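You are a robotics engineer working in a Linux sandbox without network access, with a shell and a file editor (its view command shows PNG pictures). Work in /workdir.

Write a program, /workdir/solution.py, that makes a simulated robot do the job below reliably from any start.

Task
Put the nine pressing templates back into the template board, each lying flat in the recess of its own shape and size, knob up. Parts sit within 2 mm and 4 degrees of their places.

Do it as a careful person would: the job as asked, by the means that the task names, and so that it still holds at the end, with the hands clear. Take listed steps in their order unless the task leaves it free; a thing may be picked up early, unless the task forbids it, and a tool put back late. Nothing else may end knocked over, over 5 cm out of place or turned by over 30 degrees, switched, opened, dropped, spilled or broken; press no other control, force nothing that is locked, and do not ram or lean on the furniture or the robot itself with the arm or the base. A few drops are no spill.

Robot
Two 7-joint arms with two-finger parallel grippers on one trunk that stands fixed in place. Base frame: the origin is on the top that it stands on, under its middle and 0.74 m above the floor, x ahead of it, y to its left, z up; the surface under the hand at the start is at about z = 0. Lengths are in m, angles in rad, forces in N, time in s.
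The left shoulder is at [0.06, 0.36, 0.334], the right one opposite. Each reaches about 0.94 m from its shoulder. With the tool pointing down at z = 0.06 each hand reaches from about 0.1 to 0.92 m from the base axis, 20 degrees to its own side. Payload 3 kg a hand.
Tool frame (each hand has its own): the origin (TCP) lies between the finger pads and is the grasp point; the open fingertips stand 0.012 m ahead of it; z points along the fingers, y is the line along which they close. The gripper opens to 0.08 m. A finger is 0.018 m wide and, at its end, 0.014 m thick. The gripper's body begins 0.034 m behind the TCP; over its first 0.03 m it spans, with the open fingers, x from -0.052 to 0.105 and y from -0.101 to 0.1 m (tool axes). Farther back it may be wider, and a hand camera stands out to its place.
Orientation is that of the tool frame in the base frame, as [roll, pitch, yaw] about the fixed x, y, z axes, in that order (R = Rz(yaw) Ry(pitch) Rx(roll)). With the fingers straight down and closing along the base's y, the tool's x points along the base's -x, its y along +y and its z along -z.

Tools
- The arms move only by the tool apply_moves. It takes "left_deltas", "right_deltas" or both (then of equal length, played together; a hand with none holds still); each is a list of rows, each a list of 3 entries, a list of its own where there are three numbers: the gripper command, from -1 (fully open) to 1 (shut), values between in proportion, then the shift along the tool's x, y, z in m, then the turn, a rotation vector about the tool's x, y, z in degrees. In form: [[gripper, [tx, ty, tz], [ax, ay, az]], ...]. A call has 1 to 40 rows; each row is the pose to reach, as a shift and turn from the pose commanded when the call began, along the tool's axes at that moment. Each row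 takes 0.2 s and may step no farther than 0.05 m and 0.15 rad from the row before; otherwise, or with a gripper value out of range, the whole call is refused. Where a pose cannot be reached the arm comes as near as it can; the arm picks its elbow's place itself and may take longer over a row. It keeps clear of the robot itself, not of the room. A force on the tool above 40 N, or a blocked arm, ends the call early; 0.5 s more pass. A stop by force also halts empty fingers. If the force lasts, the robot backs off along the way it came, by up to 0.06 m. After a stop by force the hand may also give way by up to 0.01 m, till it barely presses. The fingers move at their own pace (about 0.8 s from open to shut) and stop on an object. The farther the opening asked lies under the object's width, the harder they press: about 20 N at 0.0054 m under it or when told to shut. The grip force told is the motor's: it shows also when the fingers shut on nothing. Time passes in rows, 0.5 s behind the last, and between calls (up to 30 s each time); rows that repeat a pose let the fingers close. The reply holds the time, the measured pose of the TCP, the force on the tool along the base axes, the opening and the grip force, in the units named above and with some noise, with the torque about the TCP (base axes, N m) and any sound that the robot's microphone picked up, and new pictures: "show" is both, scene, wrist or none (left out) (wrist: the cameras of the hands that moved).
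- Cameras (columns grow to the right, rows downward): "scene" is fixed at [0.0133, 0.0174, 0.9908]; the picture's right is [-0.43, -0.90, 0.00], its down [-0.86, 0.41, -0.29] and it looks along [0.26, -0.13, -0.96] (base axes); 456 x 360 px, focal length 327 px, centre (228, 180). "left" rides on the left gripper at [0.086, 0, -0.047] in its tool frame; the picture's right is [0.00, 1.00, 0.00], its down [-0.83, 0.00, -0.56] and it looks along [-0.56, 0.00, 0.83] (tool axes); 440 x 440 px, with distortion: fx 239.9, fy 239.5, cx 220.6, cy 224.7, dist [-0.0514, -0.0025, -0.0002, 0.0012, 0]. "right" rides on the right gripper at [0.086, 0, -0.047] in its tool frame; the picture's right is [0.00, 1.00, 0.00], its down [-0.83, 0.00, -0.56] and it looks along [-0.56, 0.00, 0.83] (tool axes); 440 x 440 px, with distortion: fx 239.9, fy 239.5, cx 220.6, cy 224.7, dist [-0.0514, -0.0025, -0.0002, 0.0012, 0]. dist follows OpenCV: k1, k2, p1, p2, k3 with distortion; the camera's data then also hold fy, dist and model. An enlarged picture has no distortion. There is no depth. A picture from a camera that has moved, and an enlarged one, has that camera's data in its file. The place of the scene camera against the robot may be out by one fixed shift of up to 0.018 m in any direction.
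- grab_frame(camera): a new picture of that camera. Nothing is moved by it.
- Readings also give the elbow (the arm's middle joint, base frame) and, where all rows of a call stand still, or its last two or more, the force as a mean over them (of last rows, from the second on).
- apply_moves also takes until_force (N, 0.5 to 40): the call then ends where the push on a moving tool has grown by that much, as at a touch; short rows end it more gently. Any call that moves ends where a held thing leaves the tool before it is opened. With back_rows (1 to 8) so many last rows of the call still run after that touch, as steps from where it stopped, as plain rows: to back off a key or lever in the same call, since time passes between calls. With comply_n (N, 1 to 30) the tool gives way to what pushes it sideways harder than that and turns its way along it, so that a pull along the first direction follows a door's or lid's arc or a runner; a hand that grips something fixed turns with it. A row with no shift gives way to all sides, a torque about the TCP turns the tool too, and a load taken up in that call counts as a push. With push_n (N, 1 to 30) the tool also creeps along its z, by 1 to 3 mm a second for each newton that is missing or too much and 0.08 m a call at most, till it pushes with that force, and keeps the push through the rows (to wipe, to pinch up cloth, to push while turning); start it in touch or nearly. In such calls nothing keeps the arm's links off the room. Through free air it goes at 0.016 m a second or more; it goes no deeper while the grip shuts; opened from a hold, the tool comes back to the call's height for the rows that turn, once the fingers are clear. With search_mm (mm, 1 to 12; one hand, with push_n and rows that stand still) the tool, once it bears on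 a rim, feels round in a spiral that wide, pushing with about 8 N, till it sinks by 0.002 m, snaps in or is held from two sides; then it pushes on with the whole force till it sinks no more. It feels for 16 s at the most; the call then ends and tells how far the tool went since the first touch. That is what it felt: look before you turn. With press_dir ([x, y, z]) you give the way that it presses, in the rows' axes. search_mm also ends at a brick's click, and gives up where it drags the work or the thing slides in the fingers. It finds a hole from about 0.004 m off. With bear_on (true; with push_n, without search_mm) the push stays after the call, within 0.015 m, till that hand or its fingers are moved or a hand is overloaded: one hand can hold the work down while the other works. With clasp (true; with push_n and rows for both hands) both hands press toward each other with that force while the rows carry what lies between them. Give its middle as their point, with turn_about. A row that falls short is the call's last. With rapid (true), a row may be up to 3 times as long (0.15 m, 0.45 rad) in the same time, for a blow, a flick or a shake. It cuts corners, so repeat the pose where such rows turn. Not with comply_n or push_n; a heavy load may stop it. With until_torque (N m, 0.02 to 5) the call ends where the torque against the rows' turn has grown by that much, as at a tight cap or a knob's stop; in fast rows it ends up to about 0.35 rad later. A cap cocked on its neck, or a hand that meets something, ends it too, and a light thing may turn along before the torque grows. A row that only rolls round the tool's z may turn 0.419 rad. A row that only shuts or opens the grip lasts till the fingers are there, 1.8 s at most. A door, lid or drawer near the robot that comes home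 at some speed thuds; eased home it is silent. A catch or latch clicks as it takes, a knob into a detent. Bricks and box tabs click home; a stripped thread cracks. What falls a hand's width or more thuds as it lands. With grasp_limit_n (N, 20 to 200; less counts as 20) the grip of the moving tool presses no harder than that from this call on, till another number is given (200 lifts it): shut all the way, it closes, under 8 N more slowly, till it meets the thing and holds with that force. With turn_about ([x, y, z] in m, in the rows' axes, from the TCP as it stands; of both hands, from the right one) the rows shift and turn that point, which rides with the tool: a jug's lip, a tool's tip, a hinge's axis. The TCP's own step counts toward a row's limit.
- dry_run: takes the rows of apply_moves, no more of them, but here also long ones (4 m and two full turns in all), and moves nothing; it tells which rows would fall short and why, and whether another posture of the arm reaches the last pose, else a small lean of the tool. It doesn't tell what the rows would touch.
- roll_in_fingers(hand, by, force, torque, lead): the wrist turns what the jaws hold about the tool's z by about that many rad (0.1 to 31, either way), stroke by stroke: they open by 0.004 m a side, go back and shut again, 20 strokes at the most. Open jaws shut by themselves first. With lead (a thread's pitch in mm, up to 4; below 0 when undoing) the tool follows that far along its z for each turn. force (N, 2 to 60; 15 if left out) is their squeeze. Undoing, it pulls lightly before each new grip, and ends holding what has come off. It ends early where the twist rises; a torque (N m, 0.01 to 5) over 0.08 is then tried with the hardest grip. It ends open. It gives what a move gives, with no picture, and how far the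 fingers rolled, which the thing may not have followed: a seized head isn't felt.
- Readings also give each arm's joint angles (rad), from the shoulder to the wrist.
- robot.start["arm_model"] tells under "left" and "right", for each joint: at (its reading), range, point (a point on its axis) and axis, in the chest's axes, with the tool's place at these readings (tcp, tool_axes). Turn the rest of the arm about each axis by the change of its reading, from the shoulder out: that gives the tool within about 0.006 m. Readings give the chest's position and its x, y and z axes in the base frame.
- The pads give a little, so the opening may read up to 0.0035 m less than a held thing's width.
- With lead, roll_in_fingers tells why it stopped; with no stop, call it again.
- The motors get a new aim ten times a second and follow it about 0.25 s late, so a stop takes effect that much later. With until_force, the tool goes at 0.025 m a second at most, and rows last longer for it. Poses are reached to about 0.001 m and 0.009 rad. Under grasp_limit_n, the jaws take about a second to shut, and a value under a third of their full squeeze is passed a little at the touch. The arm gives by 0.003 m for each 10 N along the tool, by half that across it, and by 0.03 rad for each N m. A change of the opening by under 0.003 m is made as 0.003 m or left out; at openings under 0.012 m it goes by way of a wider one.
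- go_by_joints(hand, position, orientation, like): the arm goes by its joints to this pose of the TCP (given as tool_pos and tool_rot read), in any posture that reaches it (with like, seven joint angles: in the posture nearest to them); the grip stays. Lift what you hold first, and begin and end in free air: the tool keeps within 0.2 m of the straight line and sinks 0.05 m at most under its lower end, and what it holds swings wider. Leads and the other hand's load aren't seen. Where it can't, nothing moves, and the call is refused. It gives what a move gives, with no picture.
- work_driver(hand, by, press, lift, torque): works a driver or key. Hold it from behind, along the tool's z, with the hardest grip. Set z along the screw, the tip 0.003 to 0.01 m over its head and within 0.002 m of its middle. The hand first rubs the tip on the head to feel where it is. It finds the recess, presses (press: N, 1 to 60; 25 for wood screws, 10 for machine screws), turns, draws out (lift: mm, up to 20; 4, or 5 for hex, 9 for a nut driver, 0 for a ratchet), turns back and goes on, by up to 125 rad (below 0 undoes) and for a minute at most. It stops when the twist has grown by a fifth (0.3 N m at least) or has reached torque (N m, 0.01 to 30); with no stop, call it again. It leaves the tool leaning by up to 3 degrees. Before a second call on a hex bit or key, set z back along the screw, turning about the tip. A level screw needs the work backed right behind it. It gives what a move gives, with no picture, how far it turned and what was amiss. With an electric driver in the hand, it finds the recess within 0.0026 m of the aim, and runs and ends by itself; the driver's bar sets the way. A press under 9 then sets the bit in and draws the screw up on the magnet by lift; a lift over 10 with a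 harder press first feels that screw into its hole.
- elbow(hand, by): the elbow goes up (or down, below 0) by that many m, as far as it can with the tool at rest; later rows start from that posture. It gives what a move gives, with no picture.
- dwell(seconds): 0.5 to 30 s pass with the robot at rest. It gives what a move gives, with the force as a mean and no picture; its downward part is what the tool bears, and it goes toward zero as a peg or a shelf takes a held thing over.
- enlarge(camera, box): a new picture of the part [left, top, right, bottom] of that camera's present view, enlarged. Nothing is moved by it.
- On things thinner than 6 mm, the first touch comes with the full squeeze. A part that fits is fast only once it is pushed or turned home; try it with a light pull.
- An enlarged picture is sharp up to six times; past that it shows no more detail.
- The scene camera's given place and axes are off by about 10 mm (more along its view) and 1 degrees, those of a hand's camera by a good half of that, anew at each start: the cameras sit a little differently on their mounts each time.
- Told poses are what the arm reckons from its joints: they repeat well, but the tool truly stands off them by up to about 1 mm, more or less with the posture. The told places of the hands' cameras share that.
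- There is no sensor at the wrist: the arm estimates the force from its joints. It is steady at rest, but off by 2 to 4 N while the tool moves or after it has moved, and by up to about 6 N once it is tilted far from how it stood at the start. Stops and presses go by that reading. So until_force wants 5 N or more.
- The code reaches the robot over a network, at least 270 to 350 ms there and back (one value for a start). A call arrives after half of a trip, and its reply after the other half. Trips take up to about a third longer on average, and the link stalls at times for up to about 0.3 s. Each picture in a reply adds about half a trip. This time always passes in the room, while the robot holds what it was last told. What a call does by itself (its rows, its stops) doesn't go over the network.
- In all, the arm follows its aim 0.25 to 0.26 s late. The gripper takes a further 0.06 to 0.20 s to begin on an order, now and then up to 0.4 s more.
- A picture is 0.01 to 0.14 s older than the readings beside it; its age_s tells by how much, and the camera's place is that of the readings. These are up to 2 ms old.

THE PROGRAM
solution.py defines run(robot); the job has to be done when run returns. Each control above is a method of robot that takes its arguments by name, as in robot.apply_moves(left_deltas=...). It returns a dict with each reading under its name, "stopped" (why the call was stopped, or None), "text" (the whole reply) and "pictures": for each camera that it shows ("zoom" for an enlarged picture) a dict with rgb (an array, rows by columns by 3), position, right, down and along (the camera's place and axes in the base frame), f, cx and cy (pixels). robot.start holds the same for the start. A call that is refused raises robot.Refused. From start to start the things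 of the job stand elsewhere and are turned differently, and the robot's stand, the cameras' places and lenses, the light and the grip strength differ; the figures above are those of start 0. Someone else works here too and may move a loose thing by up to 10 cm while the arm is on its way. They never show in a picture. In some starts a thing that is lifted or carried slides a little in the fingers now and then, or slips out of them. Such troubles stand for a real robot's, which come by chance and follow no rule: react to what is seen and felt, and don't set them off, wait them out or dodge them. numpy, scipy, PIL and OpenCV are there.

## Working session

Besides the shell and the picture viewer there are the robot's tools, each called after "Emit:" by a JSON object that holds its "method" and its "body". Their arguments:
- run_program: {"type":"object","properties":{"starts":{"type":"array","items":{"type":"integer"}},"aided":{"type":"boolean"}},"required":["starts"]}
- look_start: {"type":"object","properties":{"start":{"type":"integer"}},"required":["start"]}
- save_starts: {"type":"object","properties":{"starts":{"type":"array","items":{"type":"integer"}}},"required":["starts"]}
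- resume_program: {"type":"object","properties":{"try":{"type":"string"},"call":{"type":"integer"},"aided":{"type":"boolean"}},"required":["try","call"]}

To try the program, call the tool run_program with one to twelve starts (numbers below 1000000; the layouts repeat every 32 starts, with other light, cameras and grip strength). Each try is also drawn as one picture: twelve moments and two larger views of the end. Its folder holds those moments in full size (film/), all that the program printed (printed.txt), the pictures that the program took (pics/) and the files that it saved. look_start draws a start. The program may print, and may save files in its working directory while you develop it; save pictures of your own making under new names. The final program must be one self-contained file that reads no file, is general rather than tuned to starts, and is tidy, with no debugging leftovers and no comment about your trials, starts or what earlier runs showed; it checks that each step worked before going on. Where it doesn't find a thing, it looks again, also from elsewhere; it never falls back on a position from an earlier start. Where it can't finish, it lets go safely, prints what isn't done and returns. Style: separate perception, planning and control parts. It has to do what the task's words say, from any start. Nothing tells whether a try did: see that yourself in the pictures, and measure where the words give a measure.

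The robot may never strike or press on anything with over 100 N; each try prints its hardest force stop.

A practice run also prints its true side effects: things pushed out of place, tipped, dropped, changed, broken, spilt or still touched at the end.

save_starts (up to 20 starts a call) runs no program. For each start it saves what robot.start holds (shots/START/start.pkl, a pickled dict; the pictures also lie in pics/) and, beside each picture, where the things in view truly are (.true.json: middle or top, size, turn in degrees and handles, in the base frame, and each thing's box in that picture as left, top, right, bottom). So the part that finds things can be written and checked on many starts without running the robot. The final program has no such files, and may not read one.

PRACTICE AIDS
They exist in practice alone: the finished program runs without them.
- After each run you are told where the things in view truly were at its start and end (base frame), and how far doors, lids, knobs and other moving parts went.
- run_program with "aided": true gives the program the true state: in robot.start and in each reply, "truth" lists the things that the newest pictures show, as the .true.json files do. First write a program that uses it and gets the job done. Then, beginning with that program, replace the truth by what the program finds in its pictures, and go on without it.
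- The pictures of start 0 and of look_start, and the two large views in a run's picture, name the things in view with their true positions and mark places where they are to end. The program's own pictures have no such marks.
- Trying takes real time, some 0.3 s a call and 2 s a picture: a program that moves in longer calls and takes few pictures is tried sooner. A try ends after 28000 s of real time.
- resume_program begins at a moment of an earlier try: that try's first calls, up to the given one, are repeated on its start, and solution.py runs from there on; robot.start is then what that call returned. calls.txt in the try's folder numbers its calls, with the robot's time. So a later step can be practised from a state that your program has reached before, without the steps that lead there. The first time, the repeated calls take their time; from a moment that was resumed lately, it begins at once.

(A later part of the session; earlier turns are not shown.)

```bash
cd /workdir && cat parts/40_planning.py
```

```text
# ---------------------------------------------------------------------------
# Planning: the arms' kinematics and bulk
# ---------------------------------------------------------------------------

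SHOULDERS = {"right": np.array([0.06, -0.36, 0.334]), "left": np.array([0.06, 0.36, 0.334])}
JOINT_SIGNS = {"right": np.ones(7), "left": np.array([-1.0, 1, -1, 1, -1, 1, -1])}
JOINT_LOW = np.array([-2.862, -1.727, -2.862, 0.5, -2.862, -0.575, -3.647])
JOINT_HIGH = np.array([2.862, 1.727, 2.862, 3.036, 2.862, 3.124, 2.076])
JOINT_MARGIN = 0.04
UPPER_ARM = np.array([0.0825, 0.0, 0.316])
FOREARM = np.array([-0.0825, 0.0, 0.384])
WRIST_TO_TCP = np.array([-0.088, 0.0, 0.207])

# Spheres (x, y, z, radius) about the shoulder, the elbow, the wrist and the TCP.
UPPER_ARM_SPHERES = np.array([(0, 0, 0.11, 0.062), (0, 0, 0.19, 0.062), (0.04, 0, 0.27, 0.062)])
ELBOW_SPHERES = np.array([(0, 0.05, 0, 0.06), (0, -0.05, 0, 0.06), (-0.07, 0, 0.08, 0.062),
                          (-0.0825, 0, 0.16, 0.06)])
WRIST_SPHERES = np.array([(0, side * y, z, r) for side in (-1, 1) for y, z, r in
                          ((0.045, -0.15, 0.05), (0.06, -0.08, 0.045), (0.05, 0, 0.055))])
HAND_SPHERES = np.array(
    [(0, 0, -0.25, 0.045), (0, 0, -0.19, 0.047), (0, 0, -0.13, 0.047), (0, 0, -0.066, 0.032),
     (0.055, 0, -0.082, 0.018), (0.086, 0, -0.058, 0.022)]
    + [(x, side * y, z, r) for side in (-1, 1) for x, y, z, r in
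       ((0.045, 0.045, -0.13, 0.028), (0, 0.035, -0.066, 0.032), (0, 0.07, -0.066, 0.032),
        (0, 0.085, -0.052, 0.019), (-0.04, 0.01, -0.051, 0.013), (-0.04, 0.01, -0.068, 0.013),
        (0.099, 0.012, -0.04, 0.0085), (0, 0.034, -0.02, 0.016), (0, 0.026, 0.002, 0.010))])
NO_SPHERES = np.zeros((0, 4))
WRIST_START = len(UPPER_ARM_SPHERES) + len(ELBOW_SPHERES)
HAND_START = WRIST_START + len(WRIST_SPHERES)

# The robot keeps its arms this far from each other and from their feet.
BODY_MARGIN = 0.03
# Upright cylinders (x, y, radius, top, margin): the foot of the camera's post and those of the arms.
COLUMNS = np.array([(0, 0, 0.048, 0.1, 0)]
                   + [(x, y, r, top, BODY_MARGIN) for y in (-0.36, 0.36) for x, r, top in
                      ((0.06, 0.062, 0.38), (0.057, 0.077, 0.09), (0.0, 0.1, 0.07))])
# The post's bracket (middle, half size), and the pole that leans back from it.
BRACKET = np.array([(-0.02, 0.0, 0.102), (0.091, 0.023, 0.005)])
POLE_LEAN, POLE_RADIUS = 0.29, 0.018


def arm_frames(hand, joints):
    """The rotations after each joint, and the places of shoulder, elbow, wrist and TCP."""
    angles = np.asarray(joints) * JOINT_SIGNS[hand]
    turns = [rot_z(angles[..., 0])]
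    for k in range(1, 7):
        turns.append(turns[-1] @ (rot_y if k % 2 else rot_z)(angles[..., k]))
    elbow = SHOULDERS[hand] + turns[2] @ UPPER_ARM
    wrist = elbow + turns[3] @ FOREARM
    tcp = wrist + turns[5] @ WRIST_TO_TCP
    return turns, (np.broadcast_to(SHOULDERS[hand], tcp.shape), elbow, wrist, tcp)


def tool_pose(hand, joints):
    turns, places = arm_frames(hand, joints)
    return make_pose(turns[6], places[3])


def arm_spheres(hand, joints, load=NO_SPHERES):
    """Centres and radii of the spheres of an arm and of what its hand carries."""
    turns, places = arm_frames(hand, joints)
    links = (UPPER_ARM_SPHERES, ELBOW_SPHERES, WRIST_SPHERES, np.r_[HAND_SPHERES, load])
    centres = [place[..., None, :] + spheres[:, :3] @ np.swapaxes(turns[k], -1, -2)
               for k, place, spheres in zip((2, 3, 4, 6), places, links)]
    return np.concatenate(centres, -2), np.concatenate(links)[:, 3]


def shoulder_spheres(hand, joints):
    """Centres of the two ends of the shoulder's housing, whose radius is that of the upper arm."""
    turns, places = arm_frames(hand, joints)
    return places[0][..., None, :] + np.array([[-0.065], [0.065]]) * turns[0][..., None, :, 1]


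def within_limits(joints):
    return ((joints > JOINT_LOW + JOINT_MARGIN) & (joints < JOINT_HIGH - JOINT_MARGIN)).all(-1)


def postures(hand, pose):
    """Joint angles that put the tool at a pose, for a sweep of the last joint."""
    q7 = np.arange(JOINT_LOW[6], JOINT_HIGH[6], 0.025) * JOINT_SIGNS[hand][6]
    flange = pose[:3, :3] @ rot_z(-q7)
    reach = pose[:3, 3] - flange @ WRIST_TO_TCP - SHOULDERS[hand]
    upper, fore = np.linalg.norm(UPPER_ARM), np.linalg.norm(FOREARM)
    with np.errstate(invalid="ignore", divide="ignore"):
        q4 = (np.arccos(((reach ** 2).sum(1) - upper ** 2 - fore ** 2) / (2 * upper * fore))
              + np.arctan2(UPPER_ARM[0], UPPER_ARM[2]) - np.arctan2(FOREARM[0], FOREARM[2]))
        in_forearm = rot_y(-q4) @ UPPER_ARM + FOREARM
        in_flange = np.einsum("nji,nj->ni", flange, reach)
        twist = np.arcsin(-in_flange[:, 1] / in_forearm[:, 0])
    found = []
    for q5 in (twist, np.pi - twist):
        q6 = (np.arctan2(in_forearm[:, 0] * np.cos(q5), in_forearm[:, 2])
              - np.arctan2(in_flange[:, 0], in_flange[:, 2]))
        arm = flange @ rot_y(-q6) @ rot_z(-q5) @ rot_y(-q4)
        for sign in (1, -1):
            found.append(np.c_[np.arctan2(sign * arm[:, 1, 2], sign * arm[:, 0, 2]),
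                               sign * np.arccos(np.clip(arm[:, 2, 2], -1, 1)),
                               np.arctan2(sign * arm[:, 2, 1], -sign * arm[:, 2, 0]),
                               q4, q5, q6, q7])
    middle = (JOINT_LOW + JOINT_HIGH) / 2
    joints = wrapped(np.concatenate(found) * JOINT_SIGNS[hand] - middle) + middle
    return joints[within_limits(joints)]


def dexterity(hand, joints):
    """The least singular value of the arm's Jacobian: zero where the tool loses a way to move."""
    turns, (shoulder, elbow, wrist, tcp) = arm_frames(hand, joints)
    axes = np.stack([turn[..., 1 if k % 2 else 2] for k, turn in enumerate(turns)], -2)
    levers = tcp[..., None, :] - np.stack([shoulder] * 3 + [elbow, wrist, wrist, tcp], -2)
    jacobian = np.concatenate([np.cross(axes, levers), 0.3 * axes], -1)
    return np.linalg.svd(jacobian, compute_uv=False)[..., -1]


def cramping(joints):
    """From 0 to 1, how far the forearm is twisted while the elbow is folded up."""
    return ramp(np.abs(joints[..., 4]), 0.5, 0.9) * ramp(joints[..., 3], 2.72, 2.86)


def awkwardness(joints):
    """A cost for postures that are twisted, cramped or close to a joint's limit."""
    margins = np.minimum(joints - JOINT_LOW, JOINT_HIGH - joints)
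    return (((1 - ramp(margins, 0.0, 0.3)) ** 2).sum(-1) * 1.2 + 4.0 * cramping(joints)
            + joints ** 2 @ (0.1, 0.02, 0.25, 0.0, 0.25, 0.0, 0.0))


def stand_gaps(points):
    """Distances from points to the nearest fixed part of the robot."""
    x, y, z = np.moveaxis(points, -1, 0)
    across = np.hypot(x[..., None] - COLUMNS[:, 0], y[..., None] - COLUMNS[:, 1]) - COLUMNS[:, 2]
    above = z[..., None] - COLUMNS[:, 3]
    columns = np.where(above > 0, np.hypot(np.maximum(across, 0), above), across) - COLUMNS[:, 4]
    bracket = np.linalg.norm(np.maximum(np.abs(points - BRACKET[0]) - BRACKET[1], 0), axis=-1)
    pole = np.hypot(x + POLE_LEAN * np.maximum(z - BRACKET[0, 2], 0), y) - POLE_RADIUS
    return np.minimum.reduce([columns.min(-1), bracket, pole])


def load_spheres(template, grip):
    """Spheres in the tool frame that hold a template with the pose `grip` in that frame."""
    rim = np.r_[template.outline, (template.outline + np.roll(template.outline, 1, 0)) / 2]
    return at_height(moved(grip, at_height(rim * 0.9, 0.004)), 0.008)


# ---------------------------------------------------------------------------
# Planning: clearances and routes
# ---------------------------------------------------------------------------

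# Gaps to: things measured by stereo; the table, the board and the knobs; the robot itself.
LEAST_GAPS = np.array([0.005, 0.002, 0.003])
TRAVEL_GAPS = np.array([0.03, 0.045, 0.025])
EASY_GAPS = np.array([0.05, 0.008, 0.035])
FAIR_DEXTERITY = 0.025


def other_hand(hand):
    return HANDS[1 - HANDS.index(hand)]


class Room:
    """What an arm has to keep clear of."""

    def __init__(self):
        self.joints = {}          # hand -> its arm's joint angles
        self.resting = {}         # hand -> its arm's joint angles while the other arm moves
        self.board = None
        self.knobs = np.zeros((0, 3))
        self.balked = []          # (hand, joint angles) that the robot couldn't work from
        self.heights, self.field = None, None
        self.set_heights(np.where(near_shoulders(ROOM_GRID), 0.0, UNSEEN_HEIGHT))

    def set_heights(self, heights):
        levels = np.arange(0.0, 0.55, ROOM_GRID.cell)
        solid = heights[..., None] > levels
        self.heights = heights
        self.field = (ndimage.distance_transform_edt(~solid) - 0.5) * ROOM_GRID.cell

    def clear_round(self, point):
        """Strike off the low things that were measured where a template turns out to lie."""
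        near = np.linalg.norm(ROOM_GRID.points() - point[:2], axis=-1) < 0.035
        mistaken = near & (self.heights > 0) & (self.heights < point[2] + 0.05)
        if mistaken.any():
            self.set_heights(self.heights * ~mistaken)

    def distance_to_things(self, points):
        index = np.concatenate([ROOM_GRID.index(points), points[..., 2:] / ROOM_GRID.cell], -1)
        return ndimage.map_coordinates(self.field, np.moveaxis(index, -1, 0), order=1,
                                       mode="nearest")

    def distance_to_work(self, points):
        distances = points[..., 2]
        if self.board is not None:
            beyond = moved(inverse(self.board), points)
            beyond[..., :2] = np.abs(beyond[..., :2]) - BOARD_OUTLINE.max(0)
            distances = np.minimum(distances, np.linalg.norm(np.maximum(beyond, 0), axis=-1))
        if len(self.knobs):
            to_knobs = cdist(points.reshape(-1, 3), self.knobs).min(1) - 1.3 * KNOB_RADIUS
            distances = np.minimum(distances, to_knobs.reshape(distances.shape))
        return distances

    def distance_to_other_arm(self, hand, points):
        other = other_hand(hand)
        centres, radii = arm_spheres(other, self.resting[other])
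        centres = np.r_[centres, shoulder_spheres(other, self.resting[other])]
        radii = np.r_[radii, radii[0], radii[0]]
        return (cdist(points.reshape(-1, 3), centres) - radii).min(1).reshape(points.shape[:-1])

    def hand_gaps(self, pose):
        """The three gaps of a hand alone."""
        centres = moved(pose, HAND_SPHERES[:, :3])
        distances = (self.distance_to_things(centres), self.distance_to_work(centres),
                     stand_gaps(centres))
        return (distances - HAND_SPHERES[:, 3]).min(1)

    def gaps(self, hand, joints, load=NO_SPHERES):
        """The three gaps for each of many postures."""
        centres, radii = arm_spheres(hand, joints, load)
        robot = self.distance_to_other_arm(hand, centres) - BODY_MARGIN - 0.003
        own = np.concatenate([shoulder_spheres(hand, joints), centres[:, :2]], 1)
        outer = centres[:, WRIST_START:]
        to_own = np.linalg.norm(outer[:, :, None] - own[:, None], axis=-1).min(2) - radii[0]
        to_own[:, :HAND_START - WRIST_START] += 0.04   # the joints' limits keep the forearm off
        robot[:, WRIST_START:] = np.minimum.reduce([robot[:, WRIST_START:], to_own,
                                                    stand_gaps(outer)])
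        robot[:, 2:WRIST_START] = np.minimum(robot[:, 2:WRIST_START],
                                             stand_gaps(centres[:, 2:WRIST_START]))
        distances = (self.distance_to_things(centres), self.distance_to_work(centres), robot)
        return (distances - radii).min(2).T

    def costs(self, hand, joints, load=NO_SPHERES):
        """How bad it is to stand in each of many postures; infinite where there is no room."""
        gaps = self.gaps(hand, joints, load)
        costs = awkwardness(joints) + (1 - ramp(gaps, 0.0, EASY_GAPS)) ** 2 @ (4.0, 1.0, 3.0)
        costs += 2.0 * (1 - ramp(dexterity(hand, joints), 0.0, FAIR_DEXTERITY))
        for balked_hand, balked in self.balked:
            if balked_hand == hand:
                costs += 4.0 * np.exp(-((joints - balked) ** 2).sum(1) / 0.25)
        return np.where((gaps > LEAST_GAPS).all(1), costs, np.inf)


@dataclass
class Stance:
    """A posture from which a hand does something, and what it costs."""
    cost: float
    joints: np.ndarray = None


def cheapest(joints, costs):
    if not len(costs) or np.isinf(costs.min()):
        return Stance(np.inf)
    return Stance(costs.min(), joints[costs.argmin()])


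def likely_postures(room, hand, pose):
    """A thinned set of the less awkward postures for a pose."""
    if (room.hand_gaps(pose) < LEAST_GAPS).any():
        return np.zeros((0, 7))
    joints = postures(hand, pose)
    joints = joints[np.argsort(awkwardness(joints))]
    ranks = np.unique((np.linspace(0, 1, 40) ** 2 * (len(joints) - 1)).astype(int))
    return joints[ranks] if len(joints) else joints


def stance_at(room, hand, pose):
    """The best posture for a pose, with some regard to the way there."""
    joints = likely_postures(room, hand, pose)
    if not len(joints):
        return Stance(np.inf)
    way = np.abs(joints - room.joints[hand]).max(1)
    return cheapest(joints, room.costs(hand, joints) + 0.2 * way)


def drawn_back(pose, height):
    """A tool's pose after it has backed off along its fingers until it is so much higher."""
    return pose @ make_pose(None, (0.0, 0.0, height / min(pose[2, 2], -0.5)))


def stance_above(room, hand, pose):
    """The best posture HOVER above a pose from which the tool can go straight to it."""
    low = likely_postures(room, hand, pose)
    high = postures(hand, drawn_back(pose, HOVER)) if len(low) else low
    if not len(high):
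        return Stance(np.inf)
    apart = cdist(low, high, "chebyshev")
    high = high[(apart + 0.3 * awkwardness(high)).argmin(1)]
    change = np.abs(high - low).max(1)
    costs = room.costs(hand, np.r_[low, high]).reshape(2, -1)
    return cheapest(high, np.where(change < 0.9, (0.6, 0.4) @ costs + change ** 2, np.inf))


def plan_route(room, hand, goal, load, refused):
    """Postures that lead to a goal with a clear, straight way in joint space between each two.
    `refused` holds the (from, to) that the robot wouldn't do; the more of them there are, the
    farther the route keeps from singular postures, if it can."""
    for caution in range(min(len(refused), 3), -1, -1):
        route = search_route(room, hand, goal, load, refused, FAIR_DEXTERITY * caution / 3)
        if route:
            return route
    return None


def search_route(room, hand, goal, load, refused, least_dexterity):
    ends = np.array([room.joints[hand], goal])
    end_places = arm_frames(hand, ends)[1][3]
    wanted = np.r_[TRAVEL_GAPS, least_dexterity]

    def margins(joints):
        return np.c_[room.gaps(hand, joints, load), dexterity(hand, joints)]

    at_ends = margins(ends)
    at_ends -= 0.15 * np.abs(at_ends) + 0.001

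    def clear(joints):
        turns, places = arm_frames(hand, joints)
        away = cdist(places[3], end_places) + 0.05 * cdist(joints, ends, "chebyshev")
        needed = (at_ends + 0.12 * np.maximum(away[:, :, None] - 0.05, 0)).min(1)
        return ((margins(joints) >= np.minimum(needed, wanted)).all(1) & (turns[6][:, 2, 2] < -0.3)
                & (cramping(joints) <= max(cramping(ends).max(), 0.3)))

    def is_open(start, end):
        halts = [start] + stops(start, end)
        if any(np.abs(np.subtract(move, other)).max() < 0.25
               for move in zip(halts, halts[1:]) for other in refused):
            return False
        return clear(np.linspace(start, end, 3 + int(np.abs(end - start).max() / 0.03))).all()

    nodes = ends
    random = np.random.default_rng([len(room.balked), len(refused)])
    for spread in (0.0, 0.1, 0.3, 0.6, 1.0):
        if spread:
            extra = route_samples(hand, ends, spread, random)
            nodes = np.r_[nodes, extra[clear(extra)]]
        path = lazy_shortest_path(cdist(nodes, nodes) + 0.5, lambda a, b: is_open(nodes[a], nodes[b]))
        if path:
            return [stop for a, b in zip(path, path[1:]) for stop in stops(nodes[a], nodes[b])]
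    return None


def route_samples(hand, ends, spread, random):
    """Postures near the straight way between two: raised, untwisted, and scattered."""
    samples = []
    for joints in ends:
        reach = tool_pose(hand, joints)[:2, 3] - SHOULDERS[hand][:2]
        facing = JOINT_SIGNS[hand][0] * math.atan2(reach[1], reach[0])
        for twist in (0.0, joints[4]):
            bend = 0.75 * math.cos(twist) ** 3 if math.cos(twist) > 0 else 0.45 * math.cos(twist)
            samples.append(np.array([facing, 0.2 - spread, 0.0, 2.3, twist, bend, joints[6]]))
            samples.append(np.array([facing, 0.35, 0.0, 2.5 - spread, twist, 0.45, joints[6]]))
    for joints in np.linspace(*ends, 7):
        for height in np.array([0.4, 1.0]) * spread ** 0.5 * 0.35:
            higher = postures(hand, raised(tool_pose(hand, joints), height))
            samples += list(higher[np.argsort(np.linalg.norm(higher - joints, axis=1))[:1]])
    seeds = np.r_[ends, np.reshape(samples, (-1, 7))]
    scattered = seeds[random.integers(len(seeds), size=40)] + random.normal(0, spread, (40, 7))
    samples = np.r_[seeds[2:], scattered]
    return samples[within_limits(samples)]


def lazy_shortest_path(lengths, is_open, checks=250):
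    """The shortest path from node 0 to node 1, testing only the edges that it would use."""
    tested = set()
    while len(tested) < checks:
        distances, before = dijkstra(lengths, indices=0, return_predecessors=True)
        if np.isinf(distances[1]):
            break
        path = [1]
        while path[0] != 0:
            path.insert(0, before[path[0]])
        for a, b in zip(path, path[1:]):
            if (a, b) not in tested:
                tested.add((a, b))
                if not is_open(a, b):
                    lengths[a, b] = lengths[b, a] = np.inf
                    break
        else:
            return path
    return None


def stops(start, end):
    """A straight way in joint space, cut into pieces over which the tool swings little."""
    pieces = math.ceil((np.abs(end - start) / (1.1, 0.9, 1.1, 1.1, 1.6, 1.4, 2.8)).max() + 1e-9)
    return list(np.linspace(start, end, pieces + 1)[1:])


# ---------------------------------------------------------------------------
# Planning: viewpoints, grasps and transfers
# ---------------------------------------------------------------------------

HOVER = 0.065
GRASP_HEIGHT = 0.0215
FINGERS_DOWN = np.diag([-1.0, 1.0, -1.0])
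GRASP_YAWS = np.arange(36) * 2 * np.pi / 36
# Ways to take a knob: (lean about the closing line, offsets along the tool's x and z, cost).
GRASP_STYLES = ((0.0, 0.0, 0.0, 0.0), (0.25, 0.0, 0.0, 0.8), (-0.2, 0.0, 0.0, 1.2))
# Ways that do for getting a template out of a corner, but not for putting it into its recess.
CORNER_STYLES = ((0.5, -0.002, 0.0, 2.0), (0.85, 0.0, -0.003, 2.0), (-0.36, 0.004, -0.002, 2.5),
                 (1.0, 0.002, -0.005, 3.0), (-0.48, 0.005, -0.005, 4.0))
HAND_COSTS = {"right": 0.0, "left": 1.0}
REGRASP_COST = 2.0


def camera_pose(position, target, roll):
    """A camera at a position that looks at a target, rolled about its line of sight."""
    along = np.subtract(target, position) / np.linalg.norm(np.subtract(target, position))
    down = rot_z(roll)[:, 0]
    right = np.cross(down, along) / np.linalg.norm(np.cross(down, along))
    return make_pose(np.c_[right, np.cross(along, right), along], position)


def viewing_stance(room, hand, target, offset, rolls=GRASP_YAWS[::2]):
    """The best posture in which a hand's camera looks at a target from about a given offset."""
    outward = np.r_[target[:2] - SHOULDERS[hand][:2], 0.0]
    outward /= np.linalg.norm(outward)
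    best = Stance(np.inf)
    for shift, rise in ((0, 0), (-0.07, 0), (0.07, 0), (0, 0.08), (-0.15, 0.04), (0.14, 0.08),
                        (-0.26, 0.08), (-0.4, 0.12)):
        detour = 12 * math.hypot(shift, rise)
        if detour < best.cost:
            position = target + offset + shift * outward + (0.0, 0.0, rise)
            for roll in rolls:
                pose = camera_pose(position, target, roll) @ inverse(HAND_CAMERA)
                stance = stance_at(room, hand, pose)
                if stance.cost + detour < best.cost:
                    best = Stance(stance.cost + detour, stance.joints)
    return best


def parking_stance(room, hand):
    """A posture high up and turned outward, out of the other arm's way."""
    turn = rot_z(math.copysign(0.55, SHOULDERS[hand][1]))
    return stance_at(room, hand, make_pose(turn @ FINGERS_DOWN,
                                           SHOULDERS[hand] + turn @ (0.38, 0.0, 0.11)))


def grasp_pose(yaw, style):
    """The tool's pose in a template's frame."""
    lean, across, along, _ = style
    return (make_pose(rot_z(yaw) @ FINGERS_DOWN @ rot_y(lean), (0.0, 0.0, GRASP_HEIGHT))
            @ make_pose(None, (across, 0.0, along)))


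def grasp_costs(room, hand, pose, style):
    """For each grasp yaw, the cost of taking or leaving a template at a pose."""
    costs = [stance_above(room, hand, pose @ grasp_pose(yaw, style)).cost for yaw in GRASP_YAWS]
    return np.array(costs) + (style[-1] + HAND_COSTS[hand]) / 2


@dataclass
class Transfer:
    """How to take a template, and where to leave it: at `spot` on the table, else in its seat."""
    cost: float
    hand: str = None
    grasp: np.ndarray = None
    spot: np.ndarray = None


def plan_transfer(room, pose, seat, spots):
    """The best way to bring a template to its seat, or to a spot from which that is easier."""
    best, picks = Transfer(np.inf), []
    for style, hand in itertools.product(GRASP_STYLES + CORNER_STYLES, HANDS):
        if style[-1] + HAND_COSTS[hand] >= best.cost:
            continue
        pick = grasp_costs(room, hand, pose, style)
        if np.isfinite(pick).any():
            picks.append((hand, style, pick))
            total = pick + (grasp_costs(room, hand, seat, style) if style in GRASP_STYLES else np.inf)
            if total.min() < best.cost:
                best = Transfer(total.min(), hand, grasp_pose(GRASP_YAWS[total.argmin()], style))
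    picks.sort(key=lambda option: option[2].min())
    if picks and picks[0][2].min() + REGRASP_COST + 1.0 < best.cost:
        best = min(best, plan_regrasp(room, picks[:2], seat, spots), key=lambda way: way.cost)
    return best


def plan_regrasp(room, picks, seat, spots):
    """The best first step of a transfer in two, by way of one of the spots."""
    def by_turn(first, second):
        """Entry [turn, yaw]: one grasp yaw at two places, the second turned by whole steps."""
        return np.array([first + np.roll(second, -turn) for turn in range(len(first))])

    upright = GRASP_STYLES[0]
    places = {hand: grasp_costs(room, hand, seat, upright) for hand in HANDS}
    finisher = min(HANDS, key=lambda hand: places[hand].min())
    best = Transfer(np.inf)
    for spot in spots:
        again = grasp_costs(room, finisher, spot, upright)
        rest = by_turn(places[finisher], again).min(1)
        for hand, style, pick in picks:
            if rest.min() + pick.min() + REGRASP_COST < best.cost:
                same = hand == finisher and style == upright
                leave = again if same else grasp_costs(room, hand, spot, style)
                total = by_turn(pick, leave) + rest[:, None] + REGRASP_COST
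                turn, yaw = np.unravel_index(total.argmin(), total.shape)
                if total.min() < best.cost:
                    best = Transfer(total.min(), hand, grasp_pose(GRASP_YAWS[yaw], style),
                                    spot @ make_pose(rot_z(GRASP_YAWS[turn])))
    return best
```

```bash
cd /workdir && cat parts/60_job.py
```

```text
# ---------------------------------------------------------------------------
# The job
# ---------------------------------------------------------------------------

SURVEY_HEIGHT = 0.44
STEREO_BASE = 0.05
SPOT_RADIUS = 0.05
REFUSALS = 7
ATTEMPTS = 8
ROUNDS = 3


@dataclass
class Load:
    """A template in a hand."""
    hand: str
    template: Template
    grip: np.ndarray          # its pose in the tool frame
    origin: np.ndarray        # where it was taken from
    spot: np.ndarray = None   # where on the table it is to go, if not into its recess
    misses: int = 0


class Job:
    def __init__(self, robot):
        self.arms = Arms(robot)
        self.cameras = Cameras(self.arms)
        self.room = Room()
        self.loose = {}           # template -> its pose, for those that lie about and are found
        self.seated = set()
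        self.load = None
        self.parked = set()
        self.stations = []        # points of the table that the survey looks down on
        self.table_grid, self.bare = None, None

    # -- the whole --

    def run(self):
        self.clear_view()
        self.survey()
        for _ in range(ROUNDS):
            for template in self.order():
                self.put_back(template)
            self.check_board()
            if len(self.seated) == len(TEMPLATES):
                break

    def order(self):
        """Those lying on the board first, then each hand's share, the easy ones first."""
        def rank(template):
            if template not in self.loose:
                return 4, 0.0
            transfer = self.plan(template, [])
            if self.loose[template][2, 3] > PLATE_THICKNESS:
                return 0, transfer.cost
            return (3 if transfer.hand is None else 1 + HANDS.index(transfer.hand)), transfer.cost

        return sorted((other for other in TEMPLATES if other not in self.seated), key=rank)

    def put_back(self, template):
        """Bring a template into its recess, going on from wherever a setback leaves it."""
        for _ in range(ATTEMPTS):
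            try:
                if self.load is None:
                    self.fetch(template)
                if self.load is not None and self.load.spot is not None:
                    self.set_down()
                elif self.load is not None:
                    self.insert()
            except Setback as setback:
                print(f"{template.name}: {setback}")
                self.recover()
                if isinstance(setback, Impasse):
                    break
            if template in self.seated:
                print(f"{template.name}: in its recess")
                break
        self.free_hand()

    def recover(self):
        """Notice a lost load, and get the hands off the table."""
        if self.load is not None and not self.arms.holds_knob(self.load.hand):
            print(f"{self.load.template.name}: it has left the fingers")
            self.load = None
        for hand in set(HANDS) - self.parked:
            if self.load is None:
                self.arms.set_opening(hand, KNOB_OPENING)
            rise = BOARD_HEIGHT + GRASP_HEIGHT + HOVER - self.arms.tool(hand)[2, 3]
            if rise > 0.025:
                self.withdraw(hand, min(rise, HOVER))

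    def free_hand(self):
        """Lay down what is held: where it came from, else on any free spot."""
        if self.load is None:
            return
        for spot in [self.load.origin] + self.free_spots():
            try:
                self.load.spot = spot
                self.set_down()
            except Setback as setback:
                print(f"while laying a template down: {setback}")
                self.recover()
            if self.load is None:
                return

    def finish(self):
        """Let go, take the hands away and tell what is left."""
        for step in [self.recover, self.free_hand] + [partial(self.park, hand) for hand in HANDS]:
            try:
                step()
            except Setback as setback:
                print(f"while clearing the hands: {setback}")
        left = [template.name for template in TEMPLATES if template not in self.seated]
        print("Not done: " + ", ".join(left) if left else "All templates are in their recesses.")

    # -- getting about --

    def seat(self, template):
        return self.room.board @ template.seat

    def update_room(self, without=None):
        self.room.joints = {hand: self.arms.joints(hand) for hand in HANDS}
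        poses = [pose for template, pose in self.loose.items() if template is not without]
        poses += [self.seat(template) for template in self.seated]
        self.room.knobs = np.reshape([moved(pose, (0, 0, KNOB_TOP - KNOB_RADIUS))
                                      for pose in poses], (-1, 3))

    def travel(self, hand, stance):
        """Bring an arm into a stance, the other one being out of the way."""
        if stance.joints is None:
            raise Setback("there is no room for the hand")
        self.park(other_hand(hand))
        self.parked.discard(hand)
        self.follow_route(hand, stance.joints)

    def follow_route(self, hand, goal):
        """Bring an arm into a posture, by another route where the robot refuses a move."""
        load = NO_SPHERES if self.load is None else load_spheres(self.load.template, self.load.grip)
        refused = []
        while len(refused) < REFUSALS:
            self.update_room()
            route = plan_route(self.room, hand, goal, load, refused)
            if route is None:
                break
            try:
                for joints in route:
                    self.arms.swing(hand, joints)
                return
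            except Balk:
                refused.append((self.arms.joints(hand), joints))
        self.room.balked.append((hand, goal))
        raise Balk("no route was found")

    def park(self, hand):
        for attempts_left in (2, 1, 0):
            if hand in self.parked:
                return
            self.update_room()
            stance = parking_stance(self.room, hand)
            if stance.joints is None:
                raise Setback("there is no room to park")
            try:
                self.follow_route(hand, stance.joints)
                self.parked.add(hand)
            except Balk:
                if not attempts_left:
                    raise
            finally:
                self.room.resting[hand] = self.arms.joints(hand)

    def clear_view(self):
        """Lift both hands above whatever may stand on the table, then park them."""
        for hand in HANDS:
            tool = self.arms.tool(hand)
            rise = max(UNSEEN_HEIGHT + 0.1 - tool[2, 3], 0.0)
            self.arms.move(hand, raised(tool, rise), pace=0.03)
        self.room.resting = {hand: self.arms.joints(hand) for hand in HANDS}
        for hand in reversed(HANDS):
            self.park(hand)

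    def withdraw(self, hand, height=HOVER):
        """Draw a hand back along its fingers; a load first goes straight up, out of any recess."""
        tool = self.arms.tool(hand)
        lift = RECESS_DEPTH + 0.002 if self.load is not None and tool[2, 3] > 0.03 else 0.0
        lifted = raised(tool, lift)
        self.arms.move(hand, lifted, drawn_back(lifted, height - lift), pace=0.012)

    def go_and_look(self, target, offset, hands=None, rolls=GRASP_YAWS[::2]):
        """Point a hand's camera at a target. Returns the hand, or None if none got there."""
        hands = hands or list(self.cameras.mounts)
        for _ in range(2):
            self.update_room()
            stances = {hand: viewing_stance(self.room, hand, target, np.array(offset), rolls)
                       for hand in hands}
            hand = min(hands, key=lambda hand: stances[hand].cost + 2.0 * (hand in self.parked))
            try:
                self.travel(hand, stances[hand])
                return hand
            except Setback as setback:
                print(f"on the way to a viewpoint: {setback}")
        return None

    # -- the survey --

    def survey(self):
        """Find the board, map the things around it, and find the templates."""
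        hand = HANDS[0]
        board = self.first_sight_of_board(hand)
        self.stations = [np.r_[board[:2, 3] + (x, y), 0.0] for x, ys in
                         ((0.06, (0.28, 0.0, -0.28)), (-0.14, (-0.28, 0.0, 0.28))) for y in ys]
        groups = [self.stereo_views(hand) for station in self.stations
                  if self.go_and_look(station, (0.0, 0.0, SURVEY_HEIGHT), [hand])]
        self.room.board = board
        self.calibrate(hand, [view for group in groups for view in group[::2]])
        groups = [[self.cameras.adjusted(hand, view) for view in group] for group in groups]
        stereo = [(view, stereo_heights(view, partners)) for view, *partners in groups]
        self.room.set_heights(map_heights(stereo, self.is_known))

        views = [group[0] for group in groups]
        self.calibrate(hand, views + self.views_round_board(hand))
        views = [self.cameras.adjusted(hand, view) for view in views]
        self.table_grid = Grid.around(self.room.board[:2, 3] - (0.05, 0.0), (0.4, 0.55), 0.0025)
        for template in TEMPLATES:
            self.search(template, views, self.table_grid)
        self.room.set_heights(map_heights(stereo, self.is_known))
        samples = [pose[:2, 3] + circle(0.05, 8) for pose in self.loose.values()]
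        samples.append(moved(self.room.board, at_height(1.15 * BOARD_OUTLINE, 0.0))[:, :2])
        self.bare = map_bare_table(views, self.table_grid, np.concatenate(samples))

    def first_sight_of_board(self, hand):
        grid = Grid.around((0.4, 0.0), (0.5, 0.9), 0.004)
        fit = search_board(BoardModel(), self.cameras.scene(), grid)
        for y in (-0.2, -0.5, 0.1, 0.4):
            if fit is None and self.go_and_look(np.array([0.38, y, 0.0]), (0, 0, 0.5), [hand]):
                fit = search_board(BoardModel(), self.cameras.shoot(hand), grid)
        if fit is None:
            raise Impasse("the board wasn't found")
        return levelled(fit.pose, BOARD_HEIGHT)

    def stereo_views(self, hand):
        """Three pictures, from here and from two places close by."""
        start, views = self.arms.tool(hand), [self.cameras.shoot(hand)]
        outward = np.r_[start[:2, 3] - SHOULDERS[hand][:2], 0.0]
        reach = np.linalg.norm(outward)
        outward *= math.copysign(STEREO_BASE, 0.45 - reach) / reach
        for turn in (-0.7, 0.7):
            self.arms.move(hand, make_pose(None, rot_z(turn) @ outward) @ start, pace=0.03)
            views.append(self.cameras.shoot(hand))
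        return views

    def is_known(self, points):
        """Which points belong to the robot, the board or a template."""
        def within(centre, radius):
            return np.linalg.norm(points[:, :2] - centre[:2], axis=1) < radius

        on_board = moved(inverse(self.room.board), points)
        known = ((np.abs(on_board[:, :2]) < BOARD_OUTLINE.max(0) + 0.012).all(1)
                 & (on_board[:, 2] < 0.03))
        for pose in self.loose.values():
            known |= within(pose[:, 3], 0.025) & (points[:, 2] < 0.05)
        for shoulder in SHOULDERS.values():
            known |= within(shoulder, 0.16) & (points[:, 2] > 0.12)
        return known | (stand_gaps(points) < 0.03)

    def views_round_board(self, hand):
        """Close pictures of the board, with the camera placed and rolled in different ways."""
        views, middle = [], self.room.board[:3, 3]
        facing = math.atan2(*(middle - SHOULDERS[hand])[1::-1])
        for offset, roll in (((-0.03, 0.1, 0.23), -1.0), ((-0.14, 0.0, 0.2), 0.0),
                             ((-0.03, -0.1, 0.23), 1.0)):
            if self.go_and_look(middle, offset, [hand], facing + roll + np.array([0.0, -0.3, 0.3])):
                views.append(self.cameras.shoot(hand))
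        return views

    def calibrate(self, hand, views):
        """Work out from pictures of the board how a hand's camera sits, and where the board is."""
        model, sightings = self.board_model(), []
        grid = Grid.around(self.room.board[:2, 3], 0.33, 0.004)
        for view in nearest_views(views, self.room.board[:3, 3], 6):
            fit = search_board(model, self.cameras.adjusted(hand, view), grid)
            if fit is not None:
                sightings.append((view, fit_pose(model, [view], fit.pose, FREE, CLOSE_SEARCH)))
        if len(sightings) < 2:
            raise Setback(f"the {hand} hand's camera doesn't see enough of the board")
        self.cameras.mounts[hand], self.room.board = calibrate_mount(sightings)

    # -- looking --

    def board_model(self, extra=()):
        return BoardModel(self.seated, list(self.loose.items()) + list(extra))

    def note_loose(self, template, pose):
        self.loose[template] = pose
        self.room.clear_round(pose[:3, 3])

    def search(self, template, views, grid):
        """Look for a template on the table and on the board, and note where it is."""
        on_board = Grid.around(self.room.board[:2, 3], 0.2, grid.cell)
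        fits = (search_template(template, views, grid, 0.0)
                + search_template(template, views, on_board, BOARD_HEIGHT - 0.002))
        fits = [fit for fit in fits
                if self.room.distance_to_things(moved(fit.pose, [(0.0, 0.0, 0.07)]))[0] > 0.005]
        if fits:
            self.note_loose(template, max(fits, key=lambda fit: fit.support).pose)
        return bool(fits)

    def find(self, template):
        """Look for a template below the hand that was used last, then all over the table."""
        busy = min(HANDS, key=lambda hand: hand in self.parked)
        here = self.arms.tool(busy)[:3, 3] * (1, 1, 0)
        stations = sorted(self.stations, key=lambda station: np.linalg.norm(station - here))
        sights = [(here, (0.0, 0.0, 0.3))]
        for offset in ((0.0, 0.0, 0.36), (-0.1, 0.1, 0.3)):
            sights += [(station, offset) for station in stations]
        for target, offset in sights:
            hand = self.go_and_look(target, offset)
            grid = Grid.around(target, 0.32, 0.002)
            if hand and self.search(template, [self.cameras.shoot(hand)], grid):
                return
        raise Impasse("it wasn't found")

    def sight_board(self, view, extra):
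        """The board's pose as a close picture shows it; None if it shows too little of it."""
        fit = fit_pose(self.board_model(extra), [view], self.room.board, NUDGED, WIDE_SEARCH[1:])
        if fit.support < 0.5 or fit.count < 30:
            return None
        self.room.board = levelled(fit.pose, self.room.board[2, 3])
        return fit.pose

    def search_moved_board(self, view):
        """The board's pose in a wide picture, wherever near its old place it is; else None."""
        grid = Grid.around(self.room.board[:2, 3], 0.33, 0.003)
        fit = search_board(self.board_model(), view, grid)
        if fit is not None and math.dist(fit.pose[:2, 3], self.room.board[:2, 3]) > 0.003:
            self.room.board = levelled(fit.pose, self.room.board[2, 3])
        return fit and fit.pose

    def sight_template(self, hand, template):
        """Look closely at a template, and note whether it is seated or where it lies."""
        expected = self.loose.pop(template)
        at_seat = is_near(expected, self.seat(template), 0.008, 0.15)
        view = self.cameras.shoot(hand, expected[:3, 3], 0.085 if at_seat else 0.065)
        if at_seat:
            board = self.sight_board(view, [(template, expected)])
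            if is_seated(template, view, self.room.board if board is None else board):
                self.seated.add(template)
                return
        fit = refit_template(template, [view], expected)
        if fit is None or fit.support < 0.86:
            view = self.cameras.shoot(hand)
            if self.search(template, [view], Grid.around(expected[:2, 3], 0.18, 0.0015)):
                found = refit_template(template, [view], self.loose.pop(template))
                fit = max(filter(None, (fit, found)), key=lambda fit: fit.support, default=None)
        if fit is None:
            raise Setback("it isn't seen where it was")
        self.note_loose(template, fit.pose)

    def sight_load(self, view):
        """Measure how the held template sits in the fingers."""
        load = self.load
        if not self.arms.holds_knob(load.hand):
            raise Setback("the fingers are empty")
        fit = fit_grip(load.template, view, load.grip)
        if fit.support > 0.5:
            load.grip = inverse(view.tool) @ fit.pose

    def inspect(self, template):
        """Go and look at a template from close above."""
        hand = self.go_and_look(self.loose[template][:3, 3], (0.0, 0.0, 0.16))
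        if hand:
            self.sight_template(hand, template)

    def check_board(self):
        """Look at the whole board from two sides, and closely at any template that is in doubt."""
        middle, views = self.room.board[:3, 3], []
        for side in (-1, 1):
            hand = self.go_and_look(middle, (-0.05, 0.09 * side, 0.24))
            if hand:
                view = self.cameras.shoot(hand, middle, 0.2)
                seen = self.search_moved_board(view)
                if seen is not None:
                    view.pose = self.room.board @ inverse(seen) @ view.pose
                    views.append(view)
        for template in TEMPLATES:
            if template in self.seated and not fit_seated(template, views, self.room.board):
                self.seated.discard(template)
                self.loose[template] = self.seat(template)
                try:
                    self.inspect(template)
                except Setback as setback:
                    print(f"{template.name}: {setback}")

    # -- handling --

    def free_spots(self, count=6):
        """Bare places on the table, well apart, where a template can be laid and taken again."""
        space = ndimage.distance_transform_edt(self.bare) * self.table_grid.cell
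        points = at_height(self.table_grid.points()[::4, ::4][space[::4, ::4] > SPOT_RADIUS], 0.0)
        for pose in self.loose.values():
            points = points[np.linalg.norm(points - pose[:3, 3], axis=1) > 0.1]
        points = points[(self.room.distance_to_work(points + (0, 0, 0.06)) > 0.059)
                        & (self.room.distance_to_things(points) > SPOT_RADIUS)]
        reach = np.linalg.norm(points[:, :2] - SHOULDERS[HANDS[0]][:2], axis=1)
        costs = (np.abs(reach - 0.42) + 0.3 * np.linalg.norm(points - self.room.board[:3, 3], axis=1)
                 - 2 * np.minimum(self.room.distance_to_things(points + (0, 0, 0.07)), 0.13))
        spots = []
        for point in points[np.argsort(costs)]:
            if len(spots) < count and all(math.dist(point, spot) > 0.08 for spot in spots):
                spots.append(point)
        return [make_pose(None, spot) for spot in spots]

    def mark_bare(self, template, pose):
        """Note that the table is free where a template lay."""
        if pose[2, 3] < PLATE_THICKNESS:
            outline = moved(pose, at_height(template.outline, 0.0))
            corners = np.round(self.table_grid.index(outline)[:, ::-1]).astype(np.int32)
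            footprint = cv2.fillConvexPoly(np.zeros(self.bare.shape, np.uint8), corners, 1)
            self.bare |= cv2.dilate(footprint, disc(5)) > 0

    def plan(self, template, spots):
        self.update_room(without=template)
        return plan_transfer(self.room, self.loose[template], self.seat(template), spots)

    def fetch(self, template):
        """Go to a template and look at it closely; unless it is seated, pick it up."""
        if template not in self.loose:
            self.find(template)
        transfer = self.plan(template, self.free_spots())
        hand = transfer.hand
        if hand is None:
            before = self.loose[template]
            self.inspect(template)
            if template in self.seated:
                return
            unchanged = is_near(self.loose[template], before, 0.003, 0.05)
            raise (Impasse if unchanged else Setback)("no way to take it was found")
        if hand not in self.cameras.mounts:
            self.calibrate(hand, self.views_round_board(hand))
            self.update_room(without=template)

        expected = self.loose[template]
        stance = stance_above(self.room, hand, expected @ transfer.grasp)
        self.arms.set_opening(hand, KNOB_OPENING)
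        self.travel(hand, stance)
        self.sight_template(hand, template)
        if template not in self.seated:
            if not is_near(self.loose[template], expected, 0.012, 0.15):
                raise Setback("it doesn't lie where it was seen before")
            self.pick_up(template, transfer, stance)

    def descend(self, hand, stance, near, target, pace):
        """Go exactly to a pose near a target, then on until the target is reached or touched."""
        if not self.arms.can_reach(hand, [near, target]):
            self.room.balked.append((hand, stance.joints))
            raise Balk("the hand can't go down from here")
        self.arms.move_exactly(hand, near)
        self.arms.move(hand, target, pace=pace, until_force=TOUCH_FORCE)

    def pick_up(self, template, transfer, stance):
        hand, pose = transfer.hand, self.loose[template]
        target = pose @ transfer.grasp
        self.descend(hand, stance, drawn_back(target, 0.02), target, pace=0.004)
        if not is_near(self.arms.tool(hand), target, 0.003, 0.03):
            raise Setback("the hand didn't get down to the knob")
        self.arms.set_opening(hand, 0.0)
        if not self.arms.holds_knob(hand):
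            raise Setback("the fingers didn't close on the knob")

        grip = inverse(self.arms.tool(hand)) @ pose
        grip[1, 3] -= moved(grip, (0.0, 0.0, KNOB_TOP - 0.005))[1]   # the fingers centre the knob
        self.load = Load(hand, template, grip, self.loose.pop(template), transfer.spot)
        self.mark_bare(template, pose)
        self.withdraw(hand)
        if transfer.spot is None:
            self.sight_load(self.cameras.shoot(hand, self.held_pose()[:3, 3], 0.06))

    def held_pose(self):
        return self.arms.tool(self.load.hand) @ self.load.grip

    def carry_above(self, pose):
        """Bring the load to HOVER above a pose. Returns the stance taken."""
        load = self.load
        self.update_room()
        stance = stance_above(self.room, load.hand, pose @ inverse(load.grip))
        if stance.joints is None:
            load.spot = load.origin
        self.travel(load.hand, stance)
        return stance

    def lower(self, stance, pose, above):
        """Lower the load onto a pose, the last part straight down. Returns how high it stays."""
        hand, target = self.load.hand, pose @ inverse(self.load.grip)
        self.descend(hand, stance, raised(target, above), raised(target, -0.0015), pace=0.0015)
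        if not self.arms.holds_knob(hand):
            raise Setback("the fingers are empty")
        return self.arms.tool(hand)[2, 3] - target[2, 3]

    def release(self):
        """Open the fingers, note where the load lies, and draw the hand back."""
        hand = self.load.hand
        self.loose[self.load.template], self.load = self.held_pose(), None
        self.arms.set_opening(hand, KNOB_OPENING)
        self.withdraw(hand)

    def set_down(self):
        """Lay the load on its spot."""
        template, spot = self.load.template, self.load.spot
        self.lower(self.carry_above(spot), spot, 0.015)
        self.release()
        self.loose[template] = spot

    def insert(self):
        """Carry the load to its recess, line both up in one picture, lower it and look again."""
        load, hand, template = self.load, self.load.hand, self.load.template
        stance = self.carry_above(self.seat(template))
        view = self.cameras.shoot(hand, raised(self.held_pose(), -HOVER / 2)[:3, 3], 0.085)
        self.sight_load(view)
        board = self.sight_board(view, [(template, self.held_pose())])
        if board is None:
            self.search_moved_board(self.cameras.shoot(hand))
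            raise Setback("the board isn't seen where it was")
        height = self.lower(stance, board @ template.seat, RECESS_DEPTH + 0.004)
        if height > 0.7 * RECESS_DEPTH:
            load.misses += 1
            on_the_rim = height < 1.8 * RECESS_DEPTH
            if load.misses < 2 or not on_the_rim:
                load.spot = None if load.misses < 2 else load.origin
                raise Setback(f"it stayed {1000 * height:.1f} mm above its seat")
        self.release()
        self.sight_template(hand, template)


def run(robot):
    job = Job(robot)
    try:
        job.run()
    except Setback as setback:
        print(f"Stopped early: {setback}")
    finally:
        job.finish()
```

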